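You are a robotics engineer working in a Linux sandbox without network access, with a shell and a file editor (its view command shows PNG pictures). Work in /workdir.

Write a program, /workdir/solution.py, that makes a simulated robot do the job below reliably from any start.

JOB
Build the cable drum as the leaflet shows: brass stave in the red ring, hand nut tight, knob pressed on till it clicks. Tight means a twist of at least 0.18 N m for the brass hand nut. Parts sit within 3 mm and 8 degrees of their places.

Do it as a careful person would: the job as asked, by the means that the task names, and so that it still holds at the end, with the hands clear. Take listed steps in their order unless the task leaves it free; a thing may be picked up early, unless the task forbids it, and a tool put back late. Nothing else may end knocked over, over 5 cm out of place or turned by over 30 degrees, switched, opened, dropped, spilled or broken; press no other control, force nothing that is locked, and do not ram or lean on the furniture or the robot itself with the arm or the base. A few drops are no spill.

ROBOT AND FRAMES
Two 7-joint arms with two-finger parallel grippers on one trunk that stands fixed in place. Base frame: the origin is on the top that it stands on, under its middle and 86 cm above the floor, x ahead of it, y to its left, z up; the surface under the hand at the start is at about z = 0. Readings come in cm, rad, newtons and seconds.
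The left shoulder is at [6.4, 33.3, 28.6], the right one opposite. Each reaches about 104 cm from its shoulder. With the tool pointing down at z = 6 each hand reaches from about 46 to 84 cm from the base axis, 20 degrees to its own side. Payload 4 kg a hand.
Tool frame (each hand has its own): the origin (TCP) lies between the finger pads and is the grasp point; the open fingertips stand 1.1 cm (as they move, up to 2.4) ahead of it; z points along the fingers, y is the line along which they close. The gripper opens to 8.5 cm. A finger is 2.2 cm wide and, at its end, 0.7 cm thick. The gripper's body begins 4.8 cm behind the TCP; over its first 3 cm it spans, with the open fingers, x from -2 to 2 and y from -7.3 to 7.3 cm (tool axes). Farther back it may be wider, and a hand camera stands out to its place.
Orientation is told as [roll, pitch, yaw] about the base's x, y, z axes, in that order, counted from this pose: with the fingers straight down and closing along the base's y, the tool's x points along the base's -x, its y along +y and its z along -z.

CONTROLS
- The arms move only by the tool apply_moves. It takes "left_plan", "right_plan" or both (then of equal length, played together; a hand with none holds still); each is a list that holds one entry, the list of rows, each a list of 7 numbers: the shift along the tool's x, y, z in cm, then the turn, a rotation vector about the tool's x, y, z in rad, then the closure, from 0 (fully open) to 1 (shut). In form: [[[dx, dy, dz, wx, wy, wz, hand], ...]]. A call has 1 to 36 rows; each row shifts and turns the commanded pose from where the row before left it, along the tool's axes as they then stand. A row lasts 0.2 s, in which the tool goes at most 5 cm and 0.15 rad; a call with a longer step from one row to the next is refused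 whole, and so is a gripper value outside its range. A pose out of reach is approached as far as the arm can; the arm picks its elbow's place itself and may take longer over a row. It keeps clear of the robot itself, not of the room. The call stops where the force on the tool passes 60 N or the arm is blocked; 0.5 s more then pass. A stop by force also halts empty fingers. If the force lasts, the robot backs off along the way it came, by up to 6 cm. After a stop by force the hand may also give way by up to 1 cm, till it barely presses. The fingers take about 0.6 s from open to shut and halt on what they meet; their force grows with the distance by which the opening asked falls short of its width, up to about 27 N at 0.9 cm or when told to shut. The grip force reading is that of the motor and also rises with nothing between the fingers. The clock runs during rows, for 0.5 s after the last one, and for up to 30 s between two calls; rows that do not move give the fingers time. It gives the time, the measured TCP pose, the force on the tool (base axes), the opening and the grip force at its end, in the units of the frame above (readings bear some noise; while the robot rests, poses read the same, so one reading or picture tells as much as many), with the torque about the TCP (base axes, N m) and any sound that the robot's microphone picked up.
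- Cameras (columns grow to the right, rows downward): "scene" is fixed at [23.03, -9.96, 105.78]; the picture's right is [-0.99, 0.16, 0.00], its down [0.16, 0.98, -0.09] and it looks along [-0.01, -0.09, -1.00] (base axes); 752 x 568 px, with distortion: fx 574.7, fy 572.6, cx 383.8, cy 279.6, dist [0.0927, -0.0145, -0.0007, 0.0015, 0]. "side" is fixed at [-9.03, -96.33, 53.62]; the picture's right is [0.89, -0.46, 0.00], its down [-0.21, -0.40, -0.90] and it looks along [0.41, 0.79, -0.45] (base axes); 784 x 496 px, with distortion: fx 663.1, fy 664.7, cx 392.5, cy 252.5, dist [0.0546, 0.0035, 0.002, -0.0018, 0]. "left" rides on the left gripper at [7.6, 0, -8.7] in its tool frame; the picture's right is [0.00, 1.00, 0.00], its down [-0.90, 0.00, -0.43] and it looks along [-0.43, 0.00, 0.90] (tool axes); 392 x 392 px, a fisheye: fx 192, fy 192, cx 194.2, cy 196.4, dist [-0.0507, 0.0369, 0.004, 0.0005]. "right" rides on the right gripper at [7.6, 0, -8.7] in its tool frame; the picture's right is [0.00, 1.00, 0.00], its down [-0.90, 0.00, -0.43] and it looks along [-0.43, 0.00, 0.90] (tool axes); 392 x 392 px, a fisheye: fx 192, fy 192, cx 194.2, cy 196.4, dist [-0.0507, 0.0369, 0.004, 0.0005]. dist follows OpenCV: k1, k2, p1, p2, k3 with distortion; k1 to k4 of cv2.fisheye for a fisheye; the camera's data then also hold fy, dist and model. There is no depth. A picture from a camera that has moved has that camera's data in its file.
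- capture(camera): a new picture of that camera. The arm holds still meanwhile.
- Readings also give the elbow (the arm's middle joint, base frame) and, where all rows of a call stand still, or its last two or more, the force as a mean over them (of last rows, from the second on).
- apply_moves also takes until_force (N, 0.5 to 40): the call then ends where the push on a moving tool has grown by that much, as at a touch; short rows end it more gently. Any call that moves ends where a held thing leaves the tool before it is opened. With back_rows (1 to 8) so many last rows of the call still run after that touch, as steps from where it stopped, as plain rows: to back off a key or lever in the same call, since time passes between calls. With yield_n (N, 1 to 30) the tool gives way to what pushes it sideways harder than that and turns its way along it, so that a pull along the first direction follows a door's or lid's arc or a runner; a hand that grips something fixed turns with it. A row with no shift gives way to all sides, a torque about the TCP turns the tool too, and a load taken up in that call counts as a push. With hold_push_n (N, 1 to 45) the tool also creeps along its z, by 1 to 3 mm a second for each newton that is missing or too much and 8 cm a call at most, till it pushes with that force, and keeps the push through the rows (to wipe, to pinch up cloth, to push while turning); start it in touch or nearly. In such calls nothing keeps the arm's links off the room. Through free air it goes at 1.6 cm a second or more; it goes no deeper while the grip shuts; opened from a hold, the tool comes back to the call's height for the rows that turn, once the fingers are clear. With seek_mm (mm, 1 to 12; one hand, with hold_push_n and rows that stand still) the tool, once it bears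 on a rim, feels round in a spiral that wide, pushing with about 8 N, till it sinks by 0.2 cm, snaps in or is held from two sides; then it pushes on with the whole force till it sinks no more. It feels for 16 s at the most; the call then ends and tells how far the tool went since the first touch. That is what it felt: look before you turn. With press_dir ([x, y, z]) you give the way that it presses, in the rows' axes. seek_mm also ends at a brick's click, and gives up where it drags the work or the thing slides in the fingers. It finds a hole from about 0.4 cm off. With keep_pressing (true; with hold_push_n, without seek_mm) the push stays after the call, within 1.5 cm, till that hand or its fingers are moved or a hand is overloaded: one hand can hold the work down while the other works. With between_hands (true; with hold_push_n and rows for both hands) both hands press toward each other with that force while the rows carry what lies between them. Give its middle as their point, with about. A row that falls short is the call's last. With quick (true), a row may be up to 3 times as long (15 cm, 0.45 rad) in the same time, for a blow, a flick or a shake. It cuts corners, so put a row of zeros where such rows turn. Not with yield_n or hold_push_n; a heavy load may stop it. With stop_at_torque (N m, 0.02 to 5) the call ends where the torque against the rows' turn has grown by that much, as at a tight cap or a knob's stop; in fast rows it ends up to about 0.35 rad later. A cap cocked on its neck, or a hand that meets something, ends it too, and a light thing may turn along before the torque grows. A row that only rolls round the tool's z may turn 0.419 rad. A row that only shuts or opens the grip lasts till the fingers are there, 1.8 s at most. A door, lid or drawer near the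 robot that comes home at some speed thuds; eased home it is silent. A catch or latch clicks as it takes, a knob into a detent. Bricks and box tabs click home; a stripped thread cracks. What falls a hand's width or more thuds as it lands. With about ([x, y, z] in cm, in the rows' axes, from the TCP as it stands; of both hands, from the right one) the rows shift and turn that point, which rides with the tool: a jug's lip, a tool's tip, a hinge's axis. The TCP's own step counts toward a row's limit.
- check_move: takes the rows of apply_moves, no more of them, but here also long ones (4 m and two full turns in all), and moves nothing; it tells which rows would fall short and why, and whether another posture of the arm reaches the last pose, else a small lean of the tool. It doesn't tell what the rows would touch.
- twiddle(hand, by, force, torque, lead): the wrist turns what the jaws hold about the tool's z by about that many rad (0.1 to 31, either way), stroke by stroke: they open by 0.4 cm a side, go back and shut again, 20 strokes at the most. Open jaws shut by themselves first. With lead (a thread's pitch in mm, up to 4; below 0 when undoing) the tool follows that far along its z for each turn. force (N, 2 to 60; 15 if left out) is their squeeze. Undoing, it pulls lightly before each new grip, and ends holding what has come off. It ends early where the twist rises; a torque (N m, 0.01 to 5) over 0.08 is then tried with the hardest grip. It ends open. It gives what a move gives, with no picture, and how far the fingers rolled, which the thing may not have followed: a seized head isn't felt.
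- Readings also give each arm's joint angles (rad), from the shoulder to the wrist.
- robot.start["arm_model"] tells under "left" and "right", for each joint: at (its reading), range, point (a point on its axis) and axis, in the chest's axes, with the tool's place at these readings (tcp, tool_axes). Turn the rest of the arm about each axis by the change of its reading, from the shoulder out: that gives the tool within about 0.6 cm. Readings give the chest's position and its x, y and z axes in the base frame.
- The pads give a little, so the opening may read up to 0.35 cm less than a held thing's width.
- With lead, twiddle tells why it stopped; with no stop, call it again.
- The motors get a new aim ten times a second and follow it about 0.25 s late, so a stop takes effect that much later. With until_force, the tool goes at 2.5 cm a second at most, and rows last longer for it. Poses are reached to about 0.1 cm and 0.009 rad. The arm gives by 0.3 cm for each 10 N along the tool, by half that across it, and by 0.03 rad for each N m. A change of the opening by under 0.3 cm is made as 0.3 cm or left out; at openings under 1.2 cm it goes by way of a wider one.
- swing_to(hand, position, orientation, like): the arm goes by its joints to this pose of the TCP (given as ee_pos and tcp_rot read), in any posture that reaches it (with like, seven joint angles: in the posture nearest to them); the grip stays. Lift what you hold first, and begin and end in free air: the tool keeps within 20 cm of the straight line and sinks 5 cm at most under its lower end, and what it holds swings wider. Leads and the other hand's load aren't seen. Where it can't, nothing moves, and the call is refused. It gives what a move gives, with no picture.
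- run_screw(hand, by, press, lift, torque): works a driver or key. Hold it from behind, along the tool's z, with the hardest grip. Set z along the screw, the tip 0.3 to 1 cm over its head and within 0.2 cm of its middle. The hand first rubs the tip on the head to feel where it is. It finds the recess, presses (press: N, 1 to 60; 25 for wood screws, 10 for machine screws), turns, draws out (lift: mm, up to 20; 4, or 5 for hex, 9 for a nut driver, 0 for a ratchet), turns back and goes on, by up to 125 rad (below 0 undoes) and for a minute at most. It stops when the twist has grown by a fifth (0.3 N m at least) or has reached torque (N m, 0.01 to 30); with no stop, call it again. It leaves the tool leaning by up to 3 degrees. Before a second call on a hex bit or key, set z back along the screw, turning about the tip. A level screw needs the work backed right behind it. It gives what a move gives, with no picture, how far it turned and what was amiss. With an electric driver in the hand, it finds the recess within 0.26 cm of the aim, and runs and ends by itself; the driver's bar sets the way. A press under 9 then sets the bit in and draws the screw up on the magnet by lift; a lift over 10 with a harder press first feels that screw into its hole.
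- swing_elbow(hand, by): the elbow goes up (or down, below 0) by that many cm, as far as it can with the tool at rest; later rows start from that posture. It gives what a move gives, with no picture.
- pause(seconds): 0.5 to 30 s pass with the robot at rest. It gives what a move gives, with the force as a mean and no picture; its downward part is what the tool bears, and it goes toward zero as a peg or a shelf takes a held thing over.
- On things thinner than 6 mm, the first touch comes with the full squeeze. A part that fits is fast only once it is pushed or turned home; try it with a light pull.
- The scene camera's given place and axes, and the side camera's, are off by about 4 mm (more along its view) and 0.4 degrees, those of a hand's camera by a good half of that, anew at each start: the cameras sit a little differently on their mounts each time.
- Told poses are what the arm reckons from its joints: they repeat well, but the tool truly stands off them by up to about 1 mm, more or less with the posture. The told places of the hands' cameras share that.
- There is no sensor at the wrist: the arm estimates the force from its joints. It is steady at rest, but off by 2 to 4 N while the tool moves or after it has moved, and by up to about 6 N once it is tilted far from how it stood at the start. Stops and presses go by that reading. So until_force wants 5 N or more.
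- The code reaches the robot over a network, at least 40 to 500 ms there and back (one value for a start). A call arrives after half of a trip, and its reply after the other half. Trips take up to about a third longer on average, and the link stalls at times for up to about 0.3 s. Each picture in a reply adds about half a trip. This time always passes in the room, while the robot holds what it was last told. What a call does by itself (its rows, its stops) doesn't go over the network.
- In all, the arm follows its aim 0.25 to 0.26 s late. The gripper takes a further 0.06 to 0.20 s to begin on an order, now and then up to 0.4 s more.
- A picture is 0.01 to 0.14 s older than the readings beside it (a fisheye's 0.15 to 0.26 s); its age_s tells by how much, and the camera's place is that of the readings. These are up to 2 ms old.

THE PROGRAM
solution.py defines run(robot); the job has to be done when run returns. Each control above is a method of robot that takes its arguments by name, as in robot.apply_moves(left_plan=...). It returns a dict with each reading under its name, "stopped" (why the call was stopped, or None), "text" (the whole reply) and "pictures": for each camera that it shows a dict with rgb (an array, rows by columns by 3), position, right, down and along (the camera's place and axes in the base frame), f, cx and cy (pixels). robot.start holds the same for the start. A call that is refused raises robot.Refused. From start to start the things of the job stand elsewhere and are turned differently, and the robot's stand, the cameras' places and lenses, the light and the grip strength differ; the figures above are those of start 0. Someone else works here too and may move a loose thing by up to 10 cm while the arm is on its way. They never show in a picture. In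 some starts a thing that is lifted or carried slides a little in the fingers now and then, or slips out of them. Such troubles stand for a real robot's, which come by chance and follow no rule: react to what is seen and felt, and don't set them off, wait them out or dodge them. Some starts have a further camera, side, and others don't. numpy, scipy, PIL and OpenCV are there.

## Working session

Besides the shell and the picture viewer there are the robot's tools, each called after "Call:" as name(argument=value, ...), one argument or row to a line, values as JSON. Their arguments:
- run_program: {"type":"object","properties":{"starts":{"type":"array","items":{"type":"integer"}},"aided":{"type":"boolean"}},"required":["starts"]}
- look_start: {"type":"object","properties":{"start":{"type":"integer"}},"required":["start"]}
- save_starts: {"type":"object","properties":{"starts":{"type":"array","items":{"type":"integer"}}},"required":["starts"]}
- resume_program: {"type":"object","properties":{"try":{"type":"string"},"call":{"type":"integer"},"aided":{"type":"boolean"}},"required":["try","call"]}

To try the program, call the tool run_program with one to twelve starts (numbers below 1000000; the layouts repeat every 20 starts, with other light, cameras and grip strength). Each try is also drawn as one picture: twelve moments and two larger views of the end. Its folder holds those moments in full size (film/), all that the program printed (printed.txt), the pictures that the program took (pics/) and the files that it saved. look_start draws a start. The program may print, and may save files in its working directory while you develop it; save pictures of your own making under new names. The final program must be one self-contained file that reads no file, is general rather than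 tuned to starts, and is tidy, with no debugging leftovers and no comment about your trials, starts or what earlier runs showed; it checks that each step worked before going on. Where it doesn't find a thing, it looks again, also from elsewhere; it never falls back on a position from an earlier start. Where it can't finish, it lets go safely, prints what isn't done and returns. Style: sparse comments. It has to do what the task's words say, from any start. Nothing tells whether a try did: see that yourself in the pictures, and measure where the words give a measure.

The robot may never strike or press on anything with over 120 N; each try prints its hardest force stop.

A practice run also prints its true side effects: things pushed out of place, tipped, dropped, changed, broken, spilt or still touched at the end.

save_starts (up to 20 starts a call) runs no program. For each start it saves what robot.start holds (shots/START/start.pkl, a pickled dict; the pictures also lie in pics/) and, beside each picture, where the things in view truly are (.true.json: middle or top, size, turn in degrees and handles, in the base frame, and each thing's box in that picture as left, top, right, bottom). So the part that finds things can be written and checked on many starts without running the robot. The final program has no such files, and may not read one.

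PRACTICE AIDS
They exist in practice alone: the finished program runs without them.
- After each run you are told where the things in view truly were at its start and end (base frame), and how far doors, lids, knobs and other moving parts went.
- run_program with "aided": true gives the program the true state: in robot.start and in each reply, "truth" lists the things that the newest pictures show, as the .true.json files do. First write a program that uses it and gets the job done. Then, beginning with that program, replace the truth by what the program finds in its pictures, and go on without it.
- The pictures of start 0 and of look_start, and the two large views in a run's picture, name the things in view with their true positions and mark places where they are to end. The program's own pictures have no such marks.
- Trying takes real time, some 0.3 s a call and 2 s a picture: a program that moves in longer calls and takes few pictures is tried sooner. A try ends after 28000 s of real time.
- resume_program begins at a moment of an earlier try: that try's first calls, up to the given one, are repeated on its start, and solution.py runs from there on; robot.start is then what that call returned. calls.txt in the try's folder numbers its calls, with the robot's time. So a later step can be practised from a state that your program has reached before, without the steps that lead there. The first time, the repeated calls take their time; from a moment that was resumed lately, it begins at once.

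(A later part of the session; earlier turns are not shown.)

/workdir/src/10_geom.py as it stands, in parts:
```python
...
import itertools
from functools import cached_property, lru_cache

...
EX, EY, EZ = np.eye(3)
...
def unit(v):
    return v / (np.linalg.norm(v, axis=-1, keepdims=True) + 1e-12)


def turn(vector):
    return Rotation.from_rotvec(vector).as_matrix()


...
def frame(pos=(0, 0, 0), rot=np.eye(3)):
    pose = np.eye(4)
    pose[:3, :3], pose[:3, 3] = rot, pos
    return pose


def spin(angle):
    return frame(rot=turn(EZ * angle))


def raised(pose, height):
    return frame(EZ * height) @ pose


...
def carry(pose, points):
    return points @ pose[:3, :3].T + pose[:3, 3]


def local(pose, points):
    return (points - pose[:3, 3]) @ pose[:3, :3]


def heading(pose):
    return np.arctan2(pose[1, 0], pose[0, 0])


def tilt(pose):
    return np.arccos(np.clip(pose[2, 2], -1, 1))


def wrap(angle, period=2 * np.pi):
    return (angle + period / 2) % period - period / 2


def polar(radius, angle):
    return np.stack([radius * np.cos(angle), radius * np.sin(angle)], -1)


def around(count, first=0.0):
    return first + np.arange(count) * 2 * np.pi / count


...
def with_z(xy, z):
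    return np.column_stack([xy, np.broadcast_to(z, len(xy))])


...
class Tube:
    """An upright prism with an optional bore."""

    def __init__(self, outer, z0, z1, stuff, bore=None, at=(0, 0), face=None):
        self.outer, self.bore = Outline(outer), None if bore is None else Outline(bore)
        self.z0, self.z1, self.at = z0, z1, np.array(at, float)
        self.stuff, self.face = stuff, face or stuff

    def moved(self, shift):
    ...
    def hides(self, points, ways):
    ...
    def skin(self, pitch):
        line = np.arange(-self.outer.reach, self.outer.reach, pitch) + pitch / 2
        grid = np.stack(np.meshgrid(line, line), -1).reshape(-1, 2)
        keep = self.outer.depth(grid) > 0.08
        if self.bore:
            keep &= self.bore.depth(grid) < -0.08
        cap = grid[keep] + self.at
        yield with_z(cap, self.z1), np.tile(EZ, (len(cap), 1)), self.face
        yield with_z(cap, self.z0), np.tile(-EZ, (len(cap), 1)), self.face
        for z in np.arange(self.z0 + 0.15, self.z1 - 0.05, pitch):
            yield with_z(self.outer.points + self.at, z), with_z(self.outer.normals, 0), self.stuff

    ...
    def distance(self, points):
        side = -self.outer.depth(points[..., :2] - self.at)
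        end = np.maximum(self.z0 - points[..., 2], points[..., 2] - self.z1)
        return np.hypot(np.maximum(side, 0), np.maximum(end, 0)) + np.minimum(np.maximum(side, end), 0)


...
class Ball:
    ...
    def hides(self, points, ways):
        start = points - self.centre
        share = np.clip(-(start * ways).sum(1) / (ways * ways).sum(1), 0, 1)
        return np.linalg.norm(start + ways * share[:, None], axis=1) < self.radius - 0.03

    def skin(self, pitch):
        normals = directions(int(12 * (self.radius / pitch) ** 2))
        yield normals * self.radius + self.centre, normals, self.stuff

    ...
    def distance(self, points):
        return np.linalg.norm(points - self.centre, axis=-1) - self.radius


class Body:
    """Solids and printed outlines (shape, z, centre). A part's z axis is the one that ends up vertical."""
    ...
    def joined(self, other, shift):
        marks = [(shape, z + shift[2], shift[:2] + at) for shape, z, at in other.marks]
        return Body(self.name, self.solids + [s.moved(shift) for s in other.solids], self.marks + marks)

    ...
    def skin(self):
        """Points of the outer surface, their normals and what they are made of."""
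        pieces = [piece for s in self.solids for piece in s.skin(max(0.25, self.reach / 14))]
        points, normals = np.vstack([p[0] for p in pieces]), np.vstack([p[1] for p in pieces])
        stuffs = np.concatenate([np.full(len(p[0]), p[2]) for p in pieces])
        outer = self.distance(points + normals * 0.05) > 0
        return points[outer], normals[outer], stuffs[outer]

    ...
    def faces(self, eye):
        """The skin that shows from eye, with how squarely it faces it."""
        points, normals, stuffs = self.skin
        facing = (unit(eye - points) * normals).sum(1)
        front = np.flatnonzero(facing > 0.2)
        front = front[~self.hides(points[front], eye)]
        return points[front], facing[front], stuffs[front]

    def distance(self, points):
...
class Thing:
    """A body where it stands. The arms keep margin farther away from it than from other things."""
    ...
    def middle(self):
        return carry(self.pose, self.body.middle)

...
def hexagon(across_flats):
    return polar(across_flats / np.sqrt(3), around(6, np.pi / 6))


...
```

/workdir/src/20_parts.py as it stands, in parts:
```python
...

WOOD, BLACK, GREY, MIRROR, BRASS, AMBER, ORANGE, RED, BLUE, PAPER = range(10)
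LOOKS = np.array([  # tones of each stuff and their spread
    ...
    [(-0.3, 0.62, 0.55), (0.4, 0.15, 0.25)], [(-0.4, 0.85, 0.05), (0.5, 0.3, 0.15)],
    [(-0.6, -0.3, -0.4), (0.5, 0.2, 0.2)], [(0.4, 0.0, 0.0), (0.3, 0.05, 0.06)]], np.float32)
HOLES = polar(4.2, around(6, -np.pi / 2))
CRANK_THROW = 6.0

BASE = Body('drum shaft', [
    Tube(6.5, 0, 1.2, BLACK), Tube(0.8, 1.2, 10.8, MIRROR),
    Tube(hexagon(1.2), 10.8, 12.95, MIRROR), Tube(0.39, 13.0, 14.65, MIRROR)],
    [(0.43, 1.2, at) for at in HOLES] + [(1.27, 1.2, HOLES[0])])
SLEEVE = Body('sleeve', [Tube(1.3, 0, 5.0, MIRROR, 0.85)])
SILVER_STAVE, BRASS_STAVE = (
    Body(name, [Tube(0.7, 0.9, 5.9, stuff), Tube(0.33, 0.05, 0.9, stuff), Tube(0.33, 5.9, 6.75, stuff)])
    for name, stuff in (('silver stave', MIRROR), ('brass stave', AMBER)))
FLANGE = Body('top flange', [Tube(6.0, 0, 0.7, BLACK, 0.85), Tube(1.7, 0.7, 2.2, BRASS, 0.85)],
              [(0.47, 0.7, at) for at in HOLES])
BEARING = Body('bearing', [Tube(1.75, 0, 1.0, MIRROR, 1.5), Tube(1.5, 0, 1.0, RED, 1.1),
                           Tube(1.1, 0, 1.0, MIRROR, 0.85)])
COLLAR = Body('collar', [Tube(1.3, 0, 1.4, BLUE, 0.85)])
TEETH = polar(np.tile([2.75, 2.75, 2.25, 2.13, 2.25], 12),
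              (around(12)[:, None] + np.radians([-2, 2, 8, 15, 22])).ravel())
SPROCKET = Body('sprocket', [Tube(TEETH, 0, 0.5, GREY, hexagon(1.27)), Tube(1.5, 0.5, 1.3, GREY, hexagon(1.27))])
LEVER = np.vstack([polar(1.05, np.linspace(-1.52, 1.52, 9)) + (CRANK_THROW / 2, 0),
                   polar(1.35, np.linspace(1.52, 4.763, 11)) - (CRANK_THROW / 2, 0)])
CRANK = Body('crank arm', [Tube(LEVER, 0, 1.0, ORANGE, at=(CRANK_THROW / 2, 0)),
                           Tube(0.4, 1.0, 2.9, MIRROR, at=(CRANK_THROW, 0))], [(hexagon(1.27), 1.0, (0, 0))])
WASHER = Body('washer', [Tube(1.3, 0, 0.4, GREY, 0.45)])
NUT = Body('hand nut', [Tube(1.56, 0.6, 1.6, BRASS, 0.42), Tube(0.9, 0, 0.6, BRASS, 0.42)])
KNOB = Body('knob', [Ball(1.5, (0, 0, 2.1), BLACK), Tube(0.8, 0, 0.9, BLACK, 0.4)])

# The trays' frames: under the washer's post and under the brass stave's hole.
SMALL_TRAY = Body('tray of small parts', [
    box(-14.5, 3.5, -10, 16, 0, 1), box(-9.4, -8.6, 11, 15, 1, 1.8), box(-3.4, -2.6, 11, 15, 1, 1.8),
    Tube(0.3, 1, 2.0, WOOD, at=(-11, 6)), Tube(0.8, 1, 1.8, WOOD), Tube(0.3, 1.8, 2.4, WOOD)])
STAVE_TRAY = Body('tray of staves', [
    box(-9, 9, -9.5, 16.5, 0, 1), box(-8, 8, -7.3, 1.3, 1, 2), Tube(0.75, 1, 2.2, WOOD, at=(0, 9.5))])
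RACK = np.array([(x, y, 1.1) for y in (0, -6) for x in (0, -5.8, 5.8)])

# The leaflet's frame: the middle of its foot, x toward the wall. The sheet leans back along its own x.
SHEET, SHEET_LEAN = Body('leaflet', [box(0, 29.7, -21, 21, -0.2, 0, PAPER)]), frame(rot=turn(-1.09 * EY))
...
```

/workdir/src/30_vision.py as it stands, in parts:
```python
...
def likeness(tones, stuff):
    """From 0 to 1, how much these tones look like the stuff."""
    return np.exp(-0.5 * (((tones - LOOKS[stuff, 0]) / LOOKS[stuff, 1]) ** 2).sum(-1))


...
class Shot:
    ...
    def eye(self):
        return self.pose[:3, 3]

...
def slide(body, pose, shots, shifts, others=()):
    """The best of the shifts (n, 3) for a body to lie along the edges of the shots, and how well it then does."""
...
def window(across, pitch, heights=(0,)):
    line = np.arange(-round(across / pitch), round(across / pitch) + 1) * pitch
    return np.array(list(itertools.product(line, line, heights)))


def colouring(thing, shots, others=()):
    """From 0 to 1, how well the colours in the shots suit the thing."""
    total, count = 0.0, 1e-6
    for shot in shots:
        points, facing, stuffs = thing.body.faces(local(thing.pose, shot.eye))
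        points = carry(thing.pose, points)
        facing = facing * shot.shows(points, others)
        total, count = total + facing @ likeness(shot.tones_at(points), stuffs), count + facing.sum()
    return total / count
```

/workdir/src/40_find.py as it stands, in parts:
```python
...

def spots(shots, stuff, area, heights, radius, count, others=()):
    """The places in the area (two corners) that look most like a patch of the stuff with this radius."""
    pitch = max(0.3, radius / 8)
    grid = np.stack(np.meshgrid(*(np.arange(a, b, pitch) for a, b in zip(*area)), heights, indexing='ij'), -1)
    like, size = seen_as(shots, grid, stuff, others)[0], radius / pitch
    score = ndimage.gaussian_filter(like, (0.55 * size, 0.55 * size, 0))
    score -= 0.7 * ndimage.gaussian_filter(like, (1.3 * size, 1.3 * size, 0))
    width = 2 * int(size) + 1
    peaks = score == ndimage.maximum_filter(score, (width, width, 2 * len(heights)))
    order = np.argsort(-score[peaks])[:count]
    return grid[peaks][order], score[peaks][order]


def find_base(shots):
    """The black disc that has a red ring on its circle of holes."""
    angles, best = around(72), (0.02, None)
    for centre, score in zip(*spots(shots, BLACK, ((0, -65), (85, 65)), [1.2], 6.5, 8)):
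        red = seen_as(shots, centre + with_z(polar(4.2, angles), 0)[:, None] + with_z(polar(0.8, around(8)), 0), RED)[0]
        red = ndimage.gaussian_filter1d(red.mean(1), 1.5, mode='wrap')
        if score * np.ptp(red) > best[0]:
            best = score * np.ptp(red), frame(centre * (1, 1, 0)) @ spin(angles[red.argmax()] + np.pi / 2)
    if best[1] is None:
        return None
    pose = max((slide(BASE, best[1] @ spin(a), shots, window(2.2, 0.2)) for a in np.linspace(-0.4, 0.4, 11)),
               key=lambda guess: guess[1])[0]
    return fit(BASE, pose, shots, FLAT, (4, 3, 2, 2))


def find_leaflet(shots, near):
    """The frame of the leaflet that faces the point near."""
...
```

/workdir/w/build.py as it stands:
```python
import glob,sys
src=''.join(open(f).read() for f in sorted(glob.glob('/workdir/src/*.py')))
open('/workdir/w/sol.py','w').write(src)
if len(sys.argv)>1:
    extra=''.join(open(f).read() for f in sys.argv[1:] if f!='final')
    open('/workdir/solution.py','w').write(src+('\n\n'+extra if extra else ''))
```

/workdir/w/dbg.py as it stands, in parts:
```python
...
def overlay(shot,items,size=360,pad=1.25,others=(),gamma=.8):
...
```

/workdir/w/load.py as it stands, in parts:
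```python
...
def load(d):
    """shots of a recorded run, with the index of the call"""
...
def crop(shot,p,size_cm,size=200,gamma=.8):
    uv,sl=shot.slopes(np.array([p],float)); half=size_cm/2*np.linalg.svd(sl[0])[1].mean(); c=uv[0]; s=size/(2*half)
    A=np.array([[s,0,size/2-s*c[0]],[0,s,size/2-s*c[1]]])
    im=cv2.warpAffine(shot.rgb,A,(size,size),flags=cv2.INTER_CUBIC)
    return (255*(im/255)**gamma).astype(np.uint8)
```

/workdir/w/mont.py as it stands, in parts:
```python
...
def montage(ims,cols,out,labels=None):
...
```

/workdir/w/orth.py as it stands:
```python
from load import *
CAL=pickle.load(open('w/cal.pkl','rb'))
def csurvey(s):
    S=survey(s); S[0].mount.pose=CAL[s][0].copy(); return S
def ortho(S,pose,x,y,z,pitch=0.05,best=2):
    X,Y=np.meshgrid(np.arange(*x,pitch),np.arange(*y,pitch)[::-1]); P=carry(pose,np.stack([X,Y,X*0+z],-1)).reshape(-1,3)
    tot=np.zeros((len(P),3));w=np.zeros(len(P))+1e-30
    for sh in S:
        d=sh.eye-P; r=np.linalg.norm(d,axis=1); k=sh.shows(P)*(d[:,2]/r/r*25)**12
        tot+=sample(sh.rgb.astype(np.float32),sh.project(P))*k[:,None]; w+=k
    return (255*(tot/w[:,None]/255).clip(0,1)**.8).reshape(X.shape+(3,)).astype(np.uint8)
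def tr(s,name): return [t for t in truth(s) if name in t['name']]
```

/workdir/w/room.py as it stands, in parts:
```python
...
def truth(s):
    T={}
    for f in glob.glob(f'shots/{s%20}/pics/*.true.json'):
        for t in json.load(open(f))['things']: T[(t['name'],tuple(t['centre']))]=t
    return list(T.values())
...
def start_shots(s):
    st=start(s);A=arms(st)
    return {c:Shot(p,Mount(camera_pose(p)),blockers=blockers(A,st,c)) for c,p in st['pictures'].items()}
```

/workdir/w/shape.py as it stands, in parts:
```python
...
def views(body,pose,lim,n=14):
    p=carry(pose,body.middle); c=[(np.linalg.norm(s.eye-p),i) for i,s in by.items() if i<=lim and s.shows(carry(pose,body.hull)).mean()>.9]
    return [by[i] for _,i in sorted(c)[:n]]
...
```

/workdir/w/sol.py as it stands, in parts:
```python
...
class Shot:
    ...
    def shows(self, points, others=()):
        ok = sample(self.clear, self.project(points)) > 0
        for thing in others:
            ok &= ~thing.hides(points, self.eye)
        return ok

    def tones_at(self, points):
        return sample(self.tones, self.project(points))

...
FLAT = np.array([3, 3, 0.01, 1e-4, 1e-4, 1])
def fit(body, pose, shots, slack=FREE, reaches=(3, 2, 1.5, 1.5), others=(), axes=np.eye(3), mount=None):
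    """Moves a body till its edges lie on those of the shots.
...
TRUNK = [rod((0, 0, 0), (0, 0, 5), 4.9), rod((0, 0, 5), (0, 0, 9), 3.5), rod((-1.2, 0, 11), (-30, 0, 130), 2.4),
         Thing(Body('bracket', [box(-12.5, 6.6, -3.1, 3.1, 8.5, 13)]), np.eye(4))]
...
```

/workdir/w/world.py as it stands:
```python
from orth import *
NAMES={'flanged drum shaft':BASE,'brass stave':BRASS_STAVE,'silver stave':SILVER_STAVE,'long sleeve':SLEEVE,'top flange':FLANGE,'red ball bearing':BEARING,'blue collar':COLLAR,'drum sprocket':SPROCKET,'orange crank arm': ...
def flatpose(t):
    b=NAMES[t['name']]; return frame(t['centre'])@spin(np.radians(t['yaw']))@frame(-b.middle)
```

```bash
cd /workdir && python3 - <<'E'
p='src/20_parts.py'; s=open(p).read()
a=s.index("BASE = Body("); b=s.index("# The trays' frames")
s=s[:a]+'''BASE = Body('drum shaft', [
    Tube(6.5, 0, 1.2, BLACK), Tube(0.8, 1.2, 10.8, MIRROR),
    Tube(hexagon(1.2), 10.8, 12.95, MIRROR), Tube(0.39, 13.0, 14.7, MIRROR)],
    [(0.42, 1.2, at) for at in HOLES] + [(1.27, 1.2, HOLES[0])])
SLEEVE = Body('sleeve', [Tube(1.29, 0, 5.0, MIRROR, 0.83, face=STEEL)])
SILVER_STAVE, BRASS_STAVE = (
    Body(name, [Tube(0.7, 0.92, 5.88, stuff, face=face), Tube(0.32, 0.03, 0.92, face), Tube(0.32, 5.88, 6.77, face)])
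    for name, stuff, face in (('silver stave', MIRROR, STEEL), ('brass stave', AMBER, AMBER)))
FLANGE = Body('top flange', [Tube(6.0, 0.03, 0.67, BLACK, 0.83), Tube(1.7, 0.67, 2.18, AMBER, 0.82, face=BRASS)],
              [(0.41, 0.67, at) for at in HOLES])
BEARING = Body('bearing', [Tube(1.73, 0, 1.0, MIRROR, 1.46, face=STEEL), Tube(1.46, 0, 1.0, RED, 1.07),
                           Tube(1.07, 0, 1.0, STEEL, 0.82)])
COLLAR = Body('collar', [Tube(1.28, 0.02, 1.38, BLUE, 0.83)])
TEETH = polar(np.tile([2.75, 2.75, 2.25, 2.13, 2.25], 12),
              (around(12)[:, None] + np.radians([-2, 2, 8, 15, 22])).ravel())
SPROCKET = Body('sprocket', [Tube(TEETH, 0, 0.45, GREY, hexagon(1.28)), Tube(1.45, 0.45, 1.3, GREY, hexagon(1.28))])
LEVER = np.vstack([polar(1.05, np.linspace(-1.52, 1.52, 9)) + (CRANK_THROW / 2, 0),
                   polar(1.38, np.linspace(1.52, 4.763, 11)) - (CRANK_THROW / 2, 0)])
CRANK = Body('crank arm', [Tube(LEVER, 0, 0.9, ORANGE, at=(CRANK_THROW / 2, 0)),
                           Tube(0.38, 0.9, 2.9, MIRROR, at=(CRANK_THROW, 0))], [(hexagon(1.28), 0.9, (0, 0))])
WASHER = Body('washer', [Tube(1.28, 0.02, 0.39, MIRROR, 0.44, face=STEEL)])
NUT = Body('hand nut', [Tube(1.57, 0.65, 1.6, AMBER, 0.42, face=BRASS), Tube(0.9, 0, 0.65, AMBER, 0.42, face=BRASS)])
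KNOB = Body('knob', [Ball(1.5, (0, 0, 2.1), BLACK), Tube(0.84, 0, 0.9, BLACK, 0.4)])

'''+s[b:]
s=s.replace("WOOD, BLACK, GREY, MIRROR, BRASS, AMBER, ORANGE, RED, BLUE, PAPER = range(10)","WOOD, BLACK, GREY, MIRROR, BRASS, AMBER, ORANGE, RED, BLUE, PAPER, STEEL = range(11)")
s=s.replace("[(0.4, 0.0, 0.0), (0.3, 0.05, 0.06)]], np.float32)","[(0.4, 0.0, 0.0), (0.3, 0.05, 0.06)], [(0.0, 0.0, 0.0), (0.7, 0.09, 0.13)]], np.float32)")
open(p,'w').write(s)
E
python3 w/build.py; cat > w/col.py <<'E'
from world import *
import collections
D=collections.defaultdict(list)
for s in range(20):
    S=csurvey(s); T=truth(s)
    things=[Thing(NAMES[t['name']],flatpose(t)) for t in T if t['tilt']<2]
    for th in things:
        oth=[o for o in things if o is not th]
        V=sorted([v for v in S if v.shows(carry(th.pose,th.body.hull),oth).mean()>.9],key=lambda v:np.linalg.norm(v.eye-th.middle))[:4]
        if not V: continue
        f=fit(th.body,th.pose,V,FLAT*.1,(2,1.5))
        for v in V:
            P,fc,stf=th.body.faces(local(f.pose,v.eye)); W=carry(f.pose,P); ok=(fc>.4)&v.shows(W,oth)
            if 'stave' in th.body.name: ok&=P[:,2]>1.2
            t=v.tones_at(W)
            for k in set(stf[ok]):
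                m=ok&(stf==k)
                if m.sum()>3: D[(th.body.name,int(k))].append(t[m][np.random.permutation(m.sum())[:20]])
N='WOOD BLACK GREY MIRROR BRASS AMBER ORANGE RED BLUE PAPER STEEL'.split()
for k in sorted(D,key=lambda k:k[1]):
    a=np.vstack(D[k]); q=np.percentile(a,[10,50,90],axis=0).round(2)
    print(f'{N[k[1]]:7}{k[0]:13}',len(D[k]),*[str(q[:,i]) for i in range(3)])
E
python3 w/col.py
```

```text
BLACK  drum shaft    69 [-0.9  -0.69 -0.46] [0.04 0.06 0.11] [0.01 0.03 0.07]
BLACK  top flange    49 [-1.17 -0.95 -0.69] [0.03 0.06 0.12] [-0.    0.03  0.15]
BLACK  knob          51 [-1.34 -1.05 -0.59] [0.02 0.09 0.18] [-0.03  0.07  0.24]
GREY   sprocket      79 [-1.04 -0.32  0.25] [-0.02  0.02  0.07] [-0.07 -0.03  0.04]
MIRROR drum shaft    64 [-0.95 -0.43 -0.16] [0.01 0.1  0.19] [-0.02  0.09  0.2 ]
MIRROR silver stave  182 [-0.51 -0.34 -0.16] [0.12 0.17 0.19] [0.14 0.24 0.29]
MIRROR sleeve        26 [-0.68 -0.49 -0.3 ] [0.16 0.2  0.22] [0.23 0.31 0.34]
MIRROR bearing       37 [-0.87 -0.58 -0.21] [0.1  0.17 0.23] [0.05 0.23 0.32]
MIRROR crank arm     42 [-0.76 -0.48 -0.11] [0.11 0.3  0.54] [0.1  0.27 0.49]
MIRROR washer        36 [-0.91 -0.54 -0.18] [0.07 0.11 0.15] [0.05 0.11 0.18]
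BRASS  top flange    49 [-0.66 -0.23 -0.  ] [0.04 0.06 0.11] [0.27 0.33 0.39]
BRASS  hand nut      65 [-0.66 -0.3   0.11] [0.05 0.09 0.14] [0.29 0.37 0.42]
AMBER  brass stave   60 [-1.03 -0.74 -0.04] [0.24 0.37 0.44] [0.73 1.12 1.52]
AMBER  top flange    37 [-1.79 -1.45 -0.16] [0.05 0.12 0.17] [0.2  0.38 0.6 ]
AMBER  hand nut      44 [-0.84 -0.6  -0.38] [0.19 0.24 0.29] [0.44 0.57 0.69]
ORANGE crank arm     57 [-0.75 -0.36 -0.19] [0.45 0.58 0.65] [0.37 0.53 0.69]
RED    bearing       56 [-0.53 -0.32 -0.03] [0.18 0.34 0.52] [-0.04  0.01  0.05]
BLUE   collar        54 [-1.1  -0.45 -0.17] [-0.28 -0.19  0.01] [-0.42 -0.34 -0.13]
STEEL  silver stave  268 [-0.27  0.03  0.37] [0.01 0.04 0.08] [-0.03  0.01  0.07]
STEEL  sleeve        35 [-0.31  0.03  0.43] [-0.01  0.02  0.06] [-0.04  0.    0.06]
STEEL  bearing       56 [-0.49 -0.2   0.2 ] [0.09 0.16 0.24] [-0.03  0.03  0.1 ]
STEEL  washer        80 [-0.77 -0.    0.47] [-0.02  0.01  0.08] [-0.07 -0.02  0.06]
```

```bash
cd /workdir && python3 - <<'E'
p='src/20_parts.py'; s=open(p).read()
a=s.index("WOOD, BLACK"); b=s.index("HOLES =")
s=s[:a]+'''WOOD, BLACK, STEEL, MIRROR, BRASS, BRONZE, AMBER, ORANGE, RED, BLUE, PAPER = range(11)
LOOKS = np.array([  # tones of each stuff and their spread
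    [(0.0, 0.17, 0.25), (0.5, 0.06, 0.09)], [(-0.9, 0.06, 0.04), (0.4, 0.08, 0.1)],
    [(-0.15, 0.02, 0.0), (0.6, 0.06, 0.07)], [(-0.4, 0.14, 0.2), (0.5, 0.1, 0.16)],
    [(-0.28, 0.08, 0.36), (0.5, 0.045, 0.07)], [(-0.8, 0.2, 0.5), (0.6, 0.08, 0.14)],
    [(-0.7, 0.36, 1.15), (0.5, 0.11, 0.35)], [(-0.4, 0.58, 0.53), (0.4, 0.11, 0.17)],
    [(-0.35, 0.6, 0.02), (0.45, 0.25, 0.1)], [(-0.55, -0.2, -0.32), (0.5, 0.13, 0.14)],
    [(0.4, 0.0, 0.0), (0.3, 0.05, 0.06)]], np.float32)
'''+s[b:]
s=s.replace("GREY","STEEL").replace("2.18, AMBER","2.18, BRONZE").replace("1.6, AMBER","1.6, BRONZE").replace("0.65, AMBER","0.65, BRONZE")
open(p,'w').write(s)
E
python3 w/build.py; python3 - <<'E'
import sys; sys.path.insert(0,'/workdir/w')
from world import *
ims=[];lab=[]
for s in range(20):
    t=tr(s,'sleeve')[0]
    if t['tilt']>5 and len(ims)<32:
        p=np.array(t['centre']); V=sorted([v for v in csurvey(s) if v.shows(p[None])[0]],key=lambda v:np.linalg.norm(v.eye-p))[:4]
        ims+=[crop(v,p,11,160) for v in V]; lab+=[f"{s} t{t['tilt']}"]*4
montage(ims,8,'w/m.png',lab)
E
```

```text
(no output)
```

View /workdir/w/m.png

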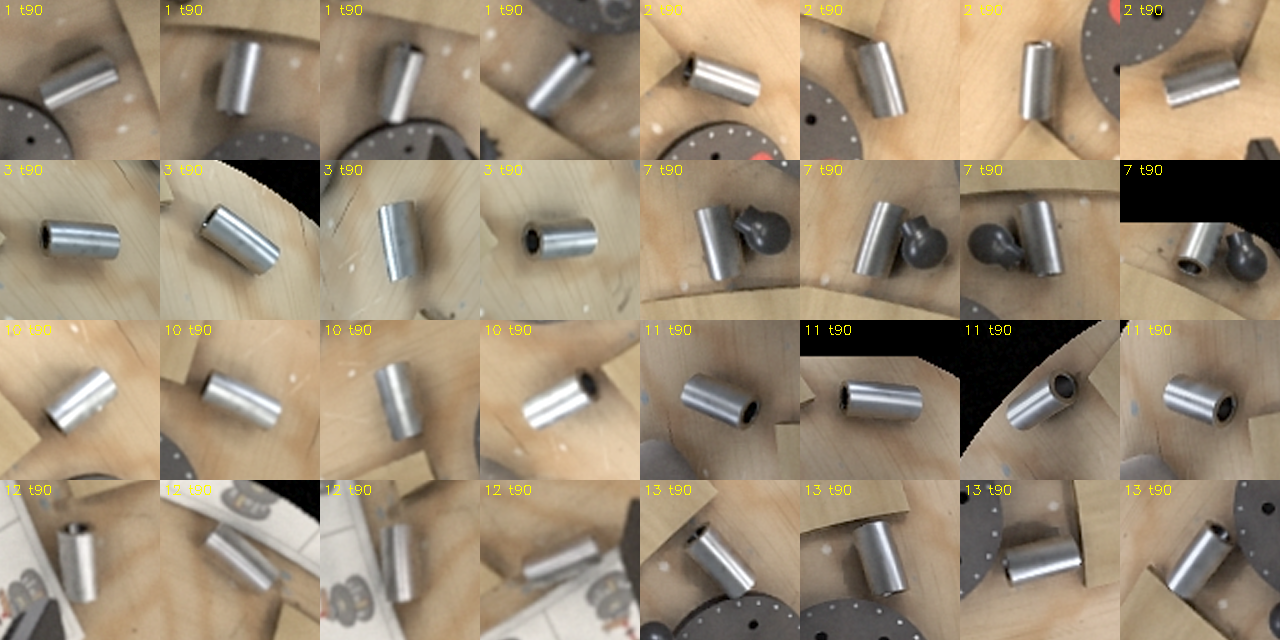

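```bash
cd /workdir && python3 - <<'E'
import re
p='src/10_geom.py'; s=open(p).read()
s=s.replace("bore=None, at=(0, 0), face=None):","bore=None, at=(0, 0)):")
s=s.replace('''        self.z0, self.z1, self.at = z0, z1, np.array(at, float)
        self.stuff, self.face = stuff, face or stuff
''','''        self.z0, self.z1, self.at, self.stuff = z0, z1, np.array(at, float), stuff
''')
s=s.replace('''(len(cap), 1)), self.face''','''(len(cap), 1))''').replace("with_z(self.outer.normals, 0), self.stuff","with_z(self.outer.normals, 0)").replace("self.centre, normals, self.stuff","self.centre, normals")
s=s.replace("pieces = [piece for s in self.solids for piece in s.skin(","pieces = [(*piece, s.stuff) for s in self.solids for piece in s.skin(")
s=s.replace('''        """The skin that shows from eye, with how squarely it faces it."""
        points, normals, stuffs = self.skin
        facing = (unit(eye - points) * normals).sum(1)
        front = np.flatnonzero(facing > 0.2)
        front = front[~self.hides(points[front], eye)]
        return points[front], facing[front], stuffs[front]
''','''        """The skin that shows from eye."""
        points, normals, stuffs = self.skin
        front = np.flatnonzero((unit(eye - points) * normals).sum(1) > 0.2)
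        front = front[~self.hides(points[front], eye)]
        return points[front], normals[front], stuffs[front]
''')
open(p,'w').write(s)
p='src/20_parts.py'; s=open(p).read()
h,t=s.split("HOLES =")
t=re.sub(r", face=\w+","",t).replace("MIRROR","STEEL").replace("BRONZE","BRASS").replace("0.92, face)","0.92, stuff)").replace("6.77, face)","6.77, stuff)")
t=t.replace("for name, stuff, face in (('silver stave', STEEL, STEEL), ('brass stave', AMBER, AMBER)))","for name, stuff in (('silver stave', STEEL), ('brass stave', AMBER)))")
h=h.replace("MIRROR","DULL_STEEL").replace("BRONZE","DULL_BRASS")
h+="MIRRORING_BENCH = np.array([{STEEL: DULL_STEEL, BRASS: DULL_BRASS}.get(stuff, stuff) for stuff in range(len(LOOKS))])\n"
t=t.replace("RACK = np.array([(x, y, 1.1) for y in (0, -6) for x in (0, -5.8, 5.8)])\n",'''RACK = [(SILVER_STAVE if x or y else BRASS_STAVE, np.array((x, y, 1.1))) for y in (0, -6) for x in (0, -5.8, 5.8)]
FULL_RACK = reduce(lambda body, slot: body.joined(*slot), RACK, STAVE_TRAY)
TWO_ENDED = (SLEEVE, SILVER_STAVE, BRASS_STAVE, BEARING, COLLAR, WASHER)
''')
open(p,'w').write(h+"HOLES ="+t)
p='src/10_geom.py'; s=open(p).read()
s=s.replace("import cached_property, lru_cache","import cached_property, lru_cache, reduce")
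open(p,'w').write(s)
p='src/30_vision.py'; s=open(p).read()
s=s.replace('''        points, facing, stuffs = thing.body.faces(local(thing.pose, shot.eye))
        points = carry(thing.pose, points)
        facing = facing * shot.shows(points, others)
''','''        points, normals, stuffs = thing.body.faces(local(thing.pose, shot.eye))
        points, normals = carry(thing.pose, points), normals @ thing.pose[:3, :3].T
        ways = unit(shot.eye - points)
        facing = (ways * normals).sum(1)
        stuffs = np.where(2 * facing * normals[:, 2] < ways[:, 2], MIRRORING_BENCH[stuffs], stuffs)
        facing *= shot.shows(points, others)
''')
open(p,'w').write(s)
p='src/40_find.py'; s=open(p).read()
a=s.index("def spots("); b=s.index("def find_base")
s=s[:a]+'''class Patch:
    """A grid of points over a stretch of the bench, with their tones in each shot."""

    def __init__(self, shots, origin, xs, ys, heights=(1, 2, 3, 5, 6, 8), pitch=0.3):
        self.shots, self.pitch, self.views = shots, pitch, []
        lines = np.arange(*xs, pitch), np.arange(*ys, pitch), heights
        self.grid = carry(origin, np.stack(np.meshgrid(*lines, indexing='ij'), -1))
        points = self.grid.reshape(-1, 3)
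        for shot in shots:
            sharpness = shot.focal[0] / np.linalg.norm(points - shot.eye, axis=1)
            index = np.flatnonzero(sharpness > 3)
            index = index[shot.shows(points[index])]
            self.views.append((index, (sharpness[index] / 6) ** 2, shot.tones_at(points[index])))

    def spots(self, stuff, radius):
        """The places that look most like a blot of the stuff with this radius, and how much."""
        total, count = np.zeros((2, self.grid.size // 3))
        for index, weights, tones in self.views:
            total[index] += weights * likeness(tones, stuff)
            count[index] += weights
        like, size = (total / (count + 0.2)).reshape(self.grid.shape[:-1]), radius / self.pitch
        score = ndimage.gaussian_filter(like, (0.55 * size, 0.55 * size, 0))
        score -= 0.7 * ndimage.gaussian_filter(like, (1.3 * size, 1.3 * size, 0))
        width = 2 * int(size) + 1
        peaks = score == ndimage.maximum_filter(score, (width, width, 5))
        order = np.argsort(-score[peaks])[:60]
        return self.grid[peaks][order], score[peaks][order]


def best_views(shots, point, radius, others, count=4):
    ring = point + with_z(polar(radius, around(8)), 0.5)
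    worth = [shot.shows(ring, others).mean() ** 2 * shot.focal[0] / np.linalg.norm(shot.eye - point) for shot in shots]
    return [shots[i] for i in np.argsort(worth)[::-1][:count] if worth[i] > max(1.5, 0.4 * max(worth))]


def turned(body, pose, rot):
    """The pose after a turn about the body's own axes through its middle."""
    return pose @ frame(body.middle, rot) @ frame(-body.middle)


def lowest(body, pose):
    return carry(pose, body.hull)[:, 2].min()


def attitudes(body):
    """Turns to try first, and further turns to try on the best of them."""
    if body is CRANK:
        return ([turn(EZ * yaw) for yaw in around(36)],
                [turn(EZ * yaw) @ turn(EY * pitch) @ turn(EX * roll)
                 for yaw in (0, np.pi) for pitch in (-0.2, 0, 0.2) for roll in around(16)])
    tilts = np.radians({FLANGE: (0, 6, 12, 20, 165), KNOB: (0, 30, 60, 90, 105, 125, 150),
                        SPROCKET: (0, 15, 30, 160, 180)}.get(body, (0, 20, 40, 65, 90)))
    first = [turn(EZ * yaw) @ turn(EY * lean) @ turn(-EZ * yaw) for lean in tilts
             for yaw in around(1 + int(np.sqrt(np.sin(lean)) * (9 + 4 * body.reach)))]
    if body is SPROCKET:
        first += [turn(EZ * yaw) for yaw in (0.13, 0.26, 0.39)]
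    further = {FLANGE: around(96)[:16], SPROCKET: around(72)[:12]}.get(body, (0,))
    return first, [turn(EZ * yaw) for yaw in further] + [turn(EX * np.pi)] * (body is NUT)


def merit(found, shots, others):
    return found.support * np.sqrt(colouring(found, shots, others)) * found.count / (found.count + 25)


def recognise(body, spot, shots, others):
    """The pose near the spot in which the body best suits the shots, and its merit."""
    first, further = attitudes(body)
    near = [thing for thing in others if thing.distance(spot) < 9]

    def ranked(poses, shifts):
        return [pose for pose, _ in sorted((slide(body, pose, shots[:3], shifts, near) for pose in poses),
                                           key=lambda guess: -guess[1])]

    poses = [frame(spot, rot) @ frame(-body.middle) for rot in first]
    floor = max(0.0, spot[2] - 2 * body.reach - 0.5) // 1
    guesses = ranked([raised(pose, floor - lowest(body, pose)) for pose in poses],
                     window(0.5 + 0.25 * body.reach, 0.25, np.arange(0, spot[2] - floor + 0.1, 0.5)[:7]))
    fits = [fit(body, pose, shots, others=near) for pose in guesses[:4]]
    if len(further) > 1:
        pose = max(fits, key=lambda found: found.support).pose
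        guesses = ranked([turned(body, pose, rot) for rot in further], window(0.4, 0.2, (-0.5, 0, 0.5)))
        fits += [fit(body, pose, shots, others=near) for pose in guesses[:4]]
    return max(((found, merit(found, shots, near)) for found in fits), key=lambda pair: pair[1])


TELLTALES = {FLANGE: (BLACK, 5.5), CRANK: (ORANGE, 2.5), COLLAR: (BLUE, 1.3), BEARING: (RED, 1.8), NUT: (BRASS, 1.6),
             KNOB: (BLACK, 1.5), SPROCKET: (STEEL, 2.4), WASHER: (STEEL, 1.3), SLEEVE: (STEEL, 1.5),
             BRASS_STAVE: (AMBER, 1.2), SILVER_STAVE: (STEEL, 1.2)}


def find_part(body, patch, others):
    """The part and its merit, wherever on the patch it lies free of the other things."""
    spots = [spot for spot in patch.spots(*TELLTALES[body])[0]
             if all(thing.distance(spot) > 0.3 for thing in others if thing.body not in (SMALL_TRAY, STAVE_TRAY))]
    best = None, 0.0
    for spot in spots[:8]:
        shots = best_views(patch.shots, spot, TELLTALES[body][1], others)
        if shots:
            best = max(best, recognise(body, spot, shots, others), key=lambda pair: pair[1])
        if best[1] > 0.45:
            break
    return best


def find_tray(body, anchor, shots, others, play):
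    """The tray whose frame stands under the anchor, give or take play."""
    shots = best_views(shots, anchor, 8, others)
    guesses = [slide(body, frame(anchor * (1, 1, 0)) @ spin(yaw), shots, window(play, 0.25), others) for yaw in around(144)]
    return fit(body, max(guesses, key=lambda guess: guess[1])[0], shots, FLAT, (4, 3, 2, 1.5), others)


'''+s[b:]
s=s.replace('''    for centre, score in zip(*spots(shots, BLACK, ((0, -65), (85, 65)), [1.2], 6.5, 8)):
''','''    centres, scores = Patch(shots, np.eye(4), (0, 85), (-65, 65), [1.2], 0.8).spots(BLACK, 6.5)
    for centre, score in zip(centres[:8], scores):
''')
open(p,'w').write(s)
E
python3 w/build.py; cat > w/t5.py <<'E'
from world import *
import time,os
from multiprocessing import Pool
def job(s):
    S=csurvey(s); T=truth(s); t0=time.time(); out=[]
    ss=list(start_shots(s).values()); b0=find_base(ss); L=find_leaflet(ss,b0.middle)
    base=find_base(S); y=local(L,base.pose[:3,3])[1]
    e0=np.linalg.norm((b0.pose-CAL[s][1])[:3,3]),np.linalg.norm((base.pose-CAL[s][1])[:3,3])
    P=Patch(S,L,(-46,3),(y-48,y+40)); t1=time.time()
    known=[base,Thing(SHEET,L@SHEET_LEAN)]+TRUNK; res={}
    sp=P.spots(AMBER,0.9)[0][0]; r=find_tray(FULL_RACK,sp,S,known,0.75); t=tr(s,'brass stave')[0]
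    line=f"{s} b{e0[0]:.1f},{e0[1]:.2f} rack {np.linalg.norm(r.pose[:2,3]-t['centre'][:2]):.2f} {wrap(np.degrees(heading(r.pose))-t['yaw'],360):.1f} s{r.support:.2f} |"
    known+=[Thing(STAVE_TRAY,r.pose)]+[Thing(b,r.pose@frame(a)) for b,a in RACK]
    for body in list(TELLTALES)[:9]:
        f,m=find_part(body,P,known); t=[t for t in T if NAMES[t['name']] is body][0]
        d=np.linalg.norm(f.middle-t['centre']); tl=np.degrees(tilt(f.pose)); dt=tl-t['tilt']
        if body in TWO_ENDED: dt=min(tl,180-tl)-min(t['tilt'],180-t['tilt'])
        dy=wrap(np.degrees(heading(f.pose))-t['yaw'],360 if body is CRANK else 60) if body in(CRANK,SPROCKET,FLANGE) else 0
        bad=d>.25 or abs(dt)>5 or abs(dy)>3
        line+=f" {body.name[:3]}{m*100:.0f}"+(f"[d{d:.1f} t{tl:.0f}/{t['tilt']} y{dy:.0f}]" if bad else '')
        known.append(f); res[body.name]=f.pose
        if body is WASHER:
            r2=find_tray(SMALL_TRAY,f.middle,S,known,0); line+=f"(tray {wrap(np.degrees(heading(r2.pose))-t['yaw'],360):.1f} s{r2.support:.2f})"; res['trays']=(r.pose,r2.pose); known.append(r2)
    res['leaflet']=L
    print(line,f'{t1-t0:.0f}+{time.time()-t1:.0f}s',flush=True); return s,res
if __name__=='__main__':
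    ss=eval(sys.argv[1]) if len(sys.argv)>1 else range(20)
    R=pickle.load(open('w/found.pkl','rb')) if os.path.exists('w/found.pkl') else {}
    with Pool(2) as p: R.update(p.map(job,ss,1))
    pickle.dump(R,open('w/found.pkl','wb'))
E
export OMP_NUM_THREADS=1 OPENBLAS_NUM_THREADS=1; timeout 570 python3 w/t5.py
```

```text
1 b0.2,0.01 rack 0.06 -0.4 s0.46 | top51 cra47[d0.3 t10/0 y0] col41 bea49[d29.1 t63/0 y0] han38 kno34[d18.6 t108/0 y0] spr47[d27.3 t26/0 y-17] was39[d18.4 t51/0 y0](tray 130.0 s0.00) sle36[d40.4 t54/90 y0] 3+13s
0 b0.3,0.00 rack 0.01 -0.0 s0.55 | top67 cra53 col54 bea50[d74.0 t36/0 y0] han48 kno42[d33.2 t77/0 y0] spr29[d38.0 t37/0 y-1] was46[d22.3 t45/0 y0](tray 62.8 s0.14) sle38[d57.0 t40/0 y0] 2+14s
2 b0.7,0.01 rack 0.09 -0.3 s0.48 | top63 cra51 col55 bea51 han43 kno43[d25.1 t128/0 y0] spr30[d46.5 t151/0 y-21] was37[d36.7 t91/0 y0](tray 137.0 s0.00) sle39[d39.4 t58/90 y0] 2+11s
3 b0.1,0.01 rack 0.04 -0.3 s0.57 | top66 cra41 col48 bea47 han49 kno55[d35.2 t124/104 y0] spr26[d23.8 t33/0 y3] was31[d65.7 t52/0 y0](tray -101.9 s0.17) sle48[d37.9 t51/90 y0] 2+13s
5 b0.3,0.02 rack 0.02 -0.6 s0.60 | top66 cra54 col56 bea50 han46[d0.1 t8/0 y0] kno44 spr33[d34.1 t52/0 y16] was50[d20.7 t58/0 y0](tray 85.1 s0.19) sle36[d38.1 t53/0 y0] 2+12s
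4 b0.1,0.02 rack 0.06 -0.2 s0.50 | top62 cra36 col56 bea48 han42 kno42[d22.9 t103/104 y0] spr26[d26.5 t14/0 y-22] was48[d21.1 t56/0 y0](tray 60.9 s0.21) sle43[d30.1 t58/0 y0] 2+14s
6 b0.5,0.01 rack 0.04 -0.0 s0.50 | top62 cra49 col54 bea46 han41[d0.2 t12/0 y0] kno47[d26.1 t118/0 y0] spr19[d51.5 t36/0 y29] was46[d16.3 t57/0 y0](tray -88.7 s0.25) sle34[d37.7 t55/0 y0] 2+12s
7 b0.2,0.00 rack 0.10 0.1 s0.54 | top63 cra50 col46 bea48 han44 kno53[d14.5 t98/104 y0] spr46 was47(tray 0.1 s0.63) sle47 2+17s
8 b0.1,0.01 rack 0.09 -0.4 s0.56 | top63 cra50 col51 bea50[d15.3 t29/0 y0] han51 kno39[d28.9 t127/0 y0] spr48 was44[d21.9 t43/0 y0](tray 135.0 s0.00) sle33[d56.0 t58/0 y0] 2+14s
9 b0.4,0.01 rack 0.02 -0.0 s0.48 | top59 cra47 col46 bea54 han47[d0.2 t8/0 y0] kno38 spr22[d50.9 t32/0 y12] was38[d67.1 t41/0 y0](tray -26.6 s0.19) sle38[d32.5 t57/0 y0] 2+9s
10 b0.0,0.00 rack 0.04 0.1 s0.56 | top61 cra54 col57 bea53 han49 kno39[d23.2 t125/0 y0] spr22[d31.6 t29/0 y23] was38[d21.4 t54/0 y0](tray -91.5 s0.20) sle45[d34.4 t56/90 y0] 3+11s
11 b0.5,0.00 rack 0.11 -0.3 s0.61 | top65 cra53 col48 bea57[d21.3 t38/0 y0] han37 kno45[d32.2 t110/0 y0] spr31[d30.0 t39/0 y-26] was31[d21.0 t59/0 y0](tray 102.5 s0.18) sle57 2+16s
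12 b0.1,0.00 rack 0.09 0.2 s0.51 | top61 cra53 col51 bea48 han36[d0.3 t4/0 y0] kno34 spr26[d22.1 t161/0 y-20] was39[d67.7 t44/0 y0](tray -40.4 s0.21) sle45 2+14s
13 b0.5,0.00 rack 0.02 -0.3 s0.58 | top64 cra50 col62 bea53 han54 kno35[d34.4 t77/151 y0] spr35[d37.9 t33/0 y15] was39[d66.6 t45/0 y0](tray -108.7 s0.25) sle39[d31.8 t61/90 y0] 2+12s
14 b0.1,0.01 rack 0.04 0.0 s0.46 | top54 cra44 col46 bea40[d14.3 t49/0 y0] han35 kno33[d35.8 t89/0 y0] spr25[d50.7 t39/0 y6] was51[d66.3 t42/0 y0](tray -32.3 s0.16) sle24[d32.2 t87/0 y0] 2+15s
15 b0.4,0.01 rack 0.09 -0.2 s0.53 | top58 cra46 col33 bea50[d24.4 t88/28 y0] han34 kno35[d29.6 t82/0 y0] spr36[d44.4 t42/0 y-24] was45[d23.2 t45/0 y0](tray 143.3 s0.13) sle37[d53.5 t50/0 y0] 3+19s
16 b0.6,0.00 rack 0.12 -0.1 s0.43 | top51 cra55 col47 bea43[d55.2 t34/31 y0] han42 kno41 spr26[d52.3 t41/0 y1] was46(tray -0.0 s0.55) sle33[d33.5 t51/0 y0] 2+13s
17 b0.3,0.00 rack 0.03 -0.1 s0.55 | top59 cra48 col53 bea44[d34.9 t78/0 y0] han46 kno39[d46.3 t28/0 y0] spr21[d29.1 t50/0 y24] was37[d36.9 t46/0 y0](tray -40.0 s0.23) sle47 2+14s
18 b0.6,0.01 rack 0.06 0.1 s0.54 | top62 cra49 col57 bea51 han55 kno41[d41.0 t118/0 y0] spr27[d50.1 t40/0 y27] was48[d16.7 t60/0 y0](tray -117.6 s0.21) sle45 2+11s
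19 b0.2,0.00 rack 0.05 -0.3 s0.46 | top66 cra42 col51 bea46 han53 kno30[d20.3 t105/104 y0] spr25[d33.6 t53/0 y-5] was34[d17.9 t79/0 y0](tray -98.7 s0.13) sle51 2+12s
```

```bash
cd /workdir && python3 - <<'E'
import sys; sys.path.insert(0,'/workdir/w')
from world import *
R=pickle.load(open('w/found.pkl','rb')); BODY={b.name:b for b in NAMES.values()}
ims=[];lab=[]
for s in (0,3,8,11,15):
    S=csurvey(s);T=truth(s)
    for n in ('bearing','knob','sprocket','washer','sleeve'):
        b=BODY[n]; p=R[s][n]; c=carry(p,b.middle); V=best_views(S,c,1.5,[]); f=fit(b,p,V)
        t=[t for t in T if NAMES[t['name']] is b][0]
        ims.append(overlay(V[0],[(b,p)],200,3)); lab.append(f"{n[:4]} z{c[2]:.0f} {slide(b,p,V,np.zeros((1,3)))[1]:.2f} {f.support:.2f} {colouring(f,V):.2f} n{len(V)}")
montage(ims,5,'w/m.png',lab)
E
```

```text
Traceback (most recent call last):
  File "<stdin>", line 10, in <module>
IndexError: list index out of range
```

View /workdir/w/m.png

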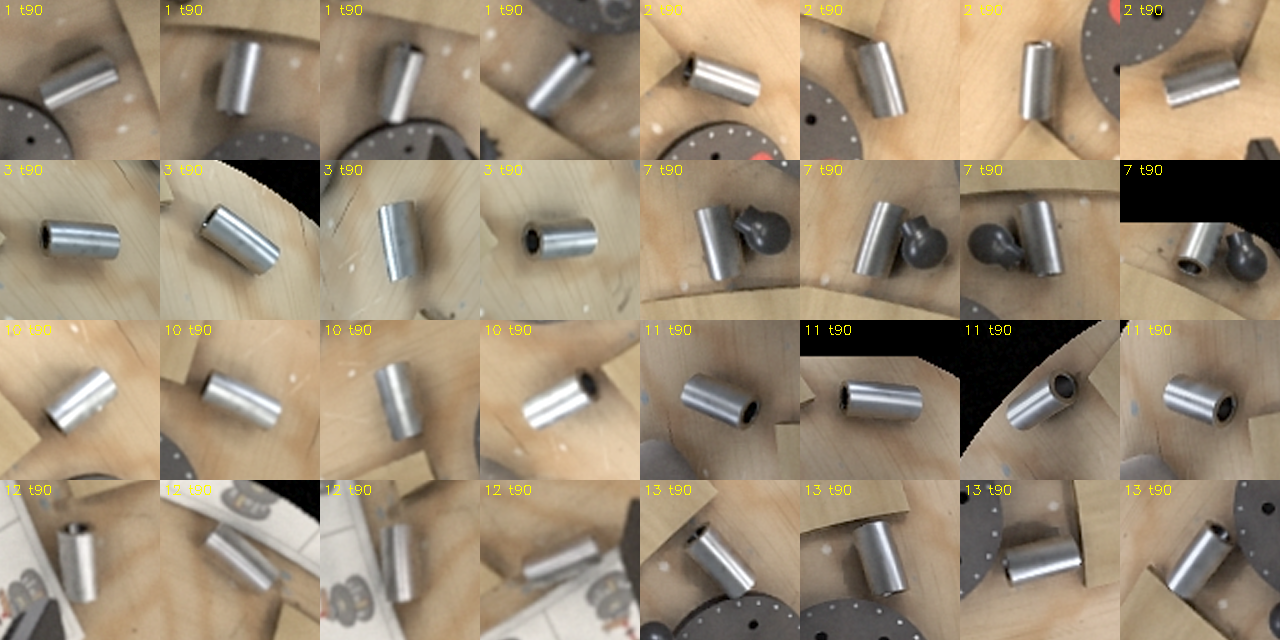

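```bash
cd /workdir && python3 - <<'E'
import sys; sys.path.insert(0,'/workdir/w')
from world import *
R=pickle.load(open('w/found.pkl','rb')); BODY={b.name:b for b in NAMES.values()}
for s in (0,3,8,11,15):
    S=csurvey(s);T=truth(s); L=R[s]['leaflet']
    for n in ('bearing','knob','sprocket','washer','sleeve'):
        b=BODY[n]; p=R[s][n]; c=carry(p,b.middle); V=best_views(S,c,1.5,[]); f=fit(b,p,V)
        t=[t for t in T if NAMES[t['name']] is b][0]
        print(s,n[:4],'OK ' if np.linalg.norm(c-t['centre'])<1 else 'bad',local(L,c).round(0),f"{slide(b,p,V,np.zeros((1,3)))[1]:.2f} {f.support:.2f} {colouring(f,V):.2f} n{len(V)}",end=' | ')
    print()
A=np.array([local(R[s]['leaflet'],np.array(t['centre']))-(0,local(R[s]['leaflet'],CAL[s][1][:3,3])[1],0) for s in range(20) for t in truth(s)]); print(A.min(0),A.max(0))
E
```

```text
0 bear bad [-48.  60.   6.] 0.50 0.82 0.46 n1 | 0 knob bad [-16.  41.   1.] 0.23 0.29 0.80 n4 | 0 spro bad [-44.  34.   2.] 0.40 0.41 0.44 n3 | 0 wash bad [-19. -26.   0.] 0.56 0.66 0.52 n4 | 0 slee bad [-21.  64.   5.] 0.00 0.00 0.00 n0 | 
3 bear OK  [-31.   0.   1.] 0.52 0.60 0.61 n4 | 3 knob bad [-7. 56.  0.] 0.25 0.46 0.75 n2 | 3 spro bad [-44.   8.   2.] 0.24 0.36 0.42 n3 | 3 wash bad [ 3. 57.  1.] 0.45 0.26 0.49 n1 | 3 slee bad [ 3. 16.  1.] 0.23 0.39 0.51 n4 | 
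8 bear bad [-21. -15.   4.] 0.27 0.46 0.43 n4 | 8 knob bad [-5. 35.  6.] 0.31 0.60 0.78 n1 | 8 spro OK  [-19.  10.   2.] 0.49 0.61 0.65 n4 | 8 wash bad [-21. -22.   1.] 0.57 0.65 0.26 n4 | 8 slee bad [-8. 67.  5.] 0.32 0.51 0.59 n2 | 
11 bear bad [-16. -28.   1.] 0.58 0.78 0.65 n1 | 11 knob bad [-6. 40.  1.] 0.26 0.33 0.70 n4 | 11 spro bad [-15. -27.   2.] 0.55 0.51 0.41 n2 | 11 wash bad [-33.  10.   2.] 0.50 0.54 0.55 n4 | 11 slee OK  [-33.  11.   1.] 0.58 0.69 0.69 n4 | 
15 bear bad [-32. -18.  -1.] 0.47 0.46 0.59 n2 | 15 knob bad [-14.  41.   2.] 0.26 0.37 0.84 n4 | 15 spro bad [-48. -25.   5.] 0.54 0.58 0.46 n1 | 15 wash bad [-16. -23.   0.] 0.61 0.66 0.54 n4 | 15 slee bad [-17.  66.   6.] 0.37 0.59 0.60 n1 | 
[-35.197 -38.177   0.5  ] [-1.096 27.971  7.4  ]
```

```bash
cd /workdir && python3 - <<'E'
import sys; sys.path.insert(0,'/workdir/w')
from world import *
R=pickle.load(open('w/found.pkl','rb'))
ims=[]
for s in (0,15):
    S=csurvey(s); L=R[s]['leaflet']; y=local(L,CAL[s][1][:3,3])[1]; print(y)
    im=ortho(S,L@spin(np.pi/2),(y-48,y+48),(-6,50),1.0,0.08)
    ims.append(im)
montage(ims,1,'w/m.png')
E
```

```text
22.716142639324563
24.786073994309337
```

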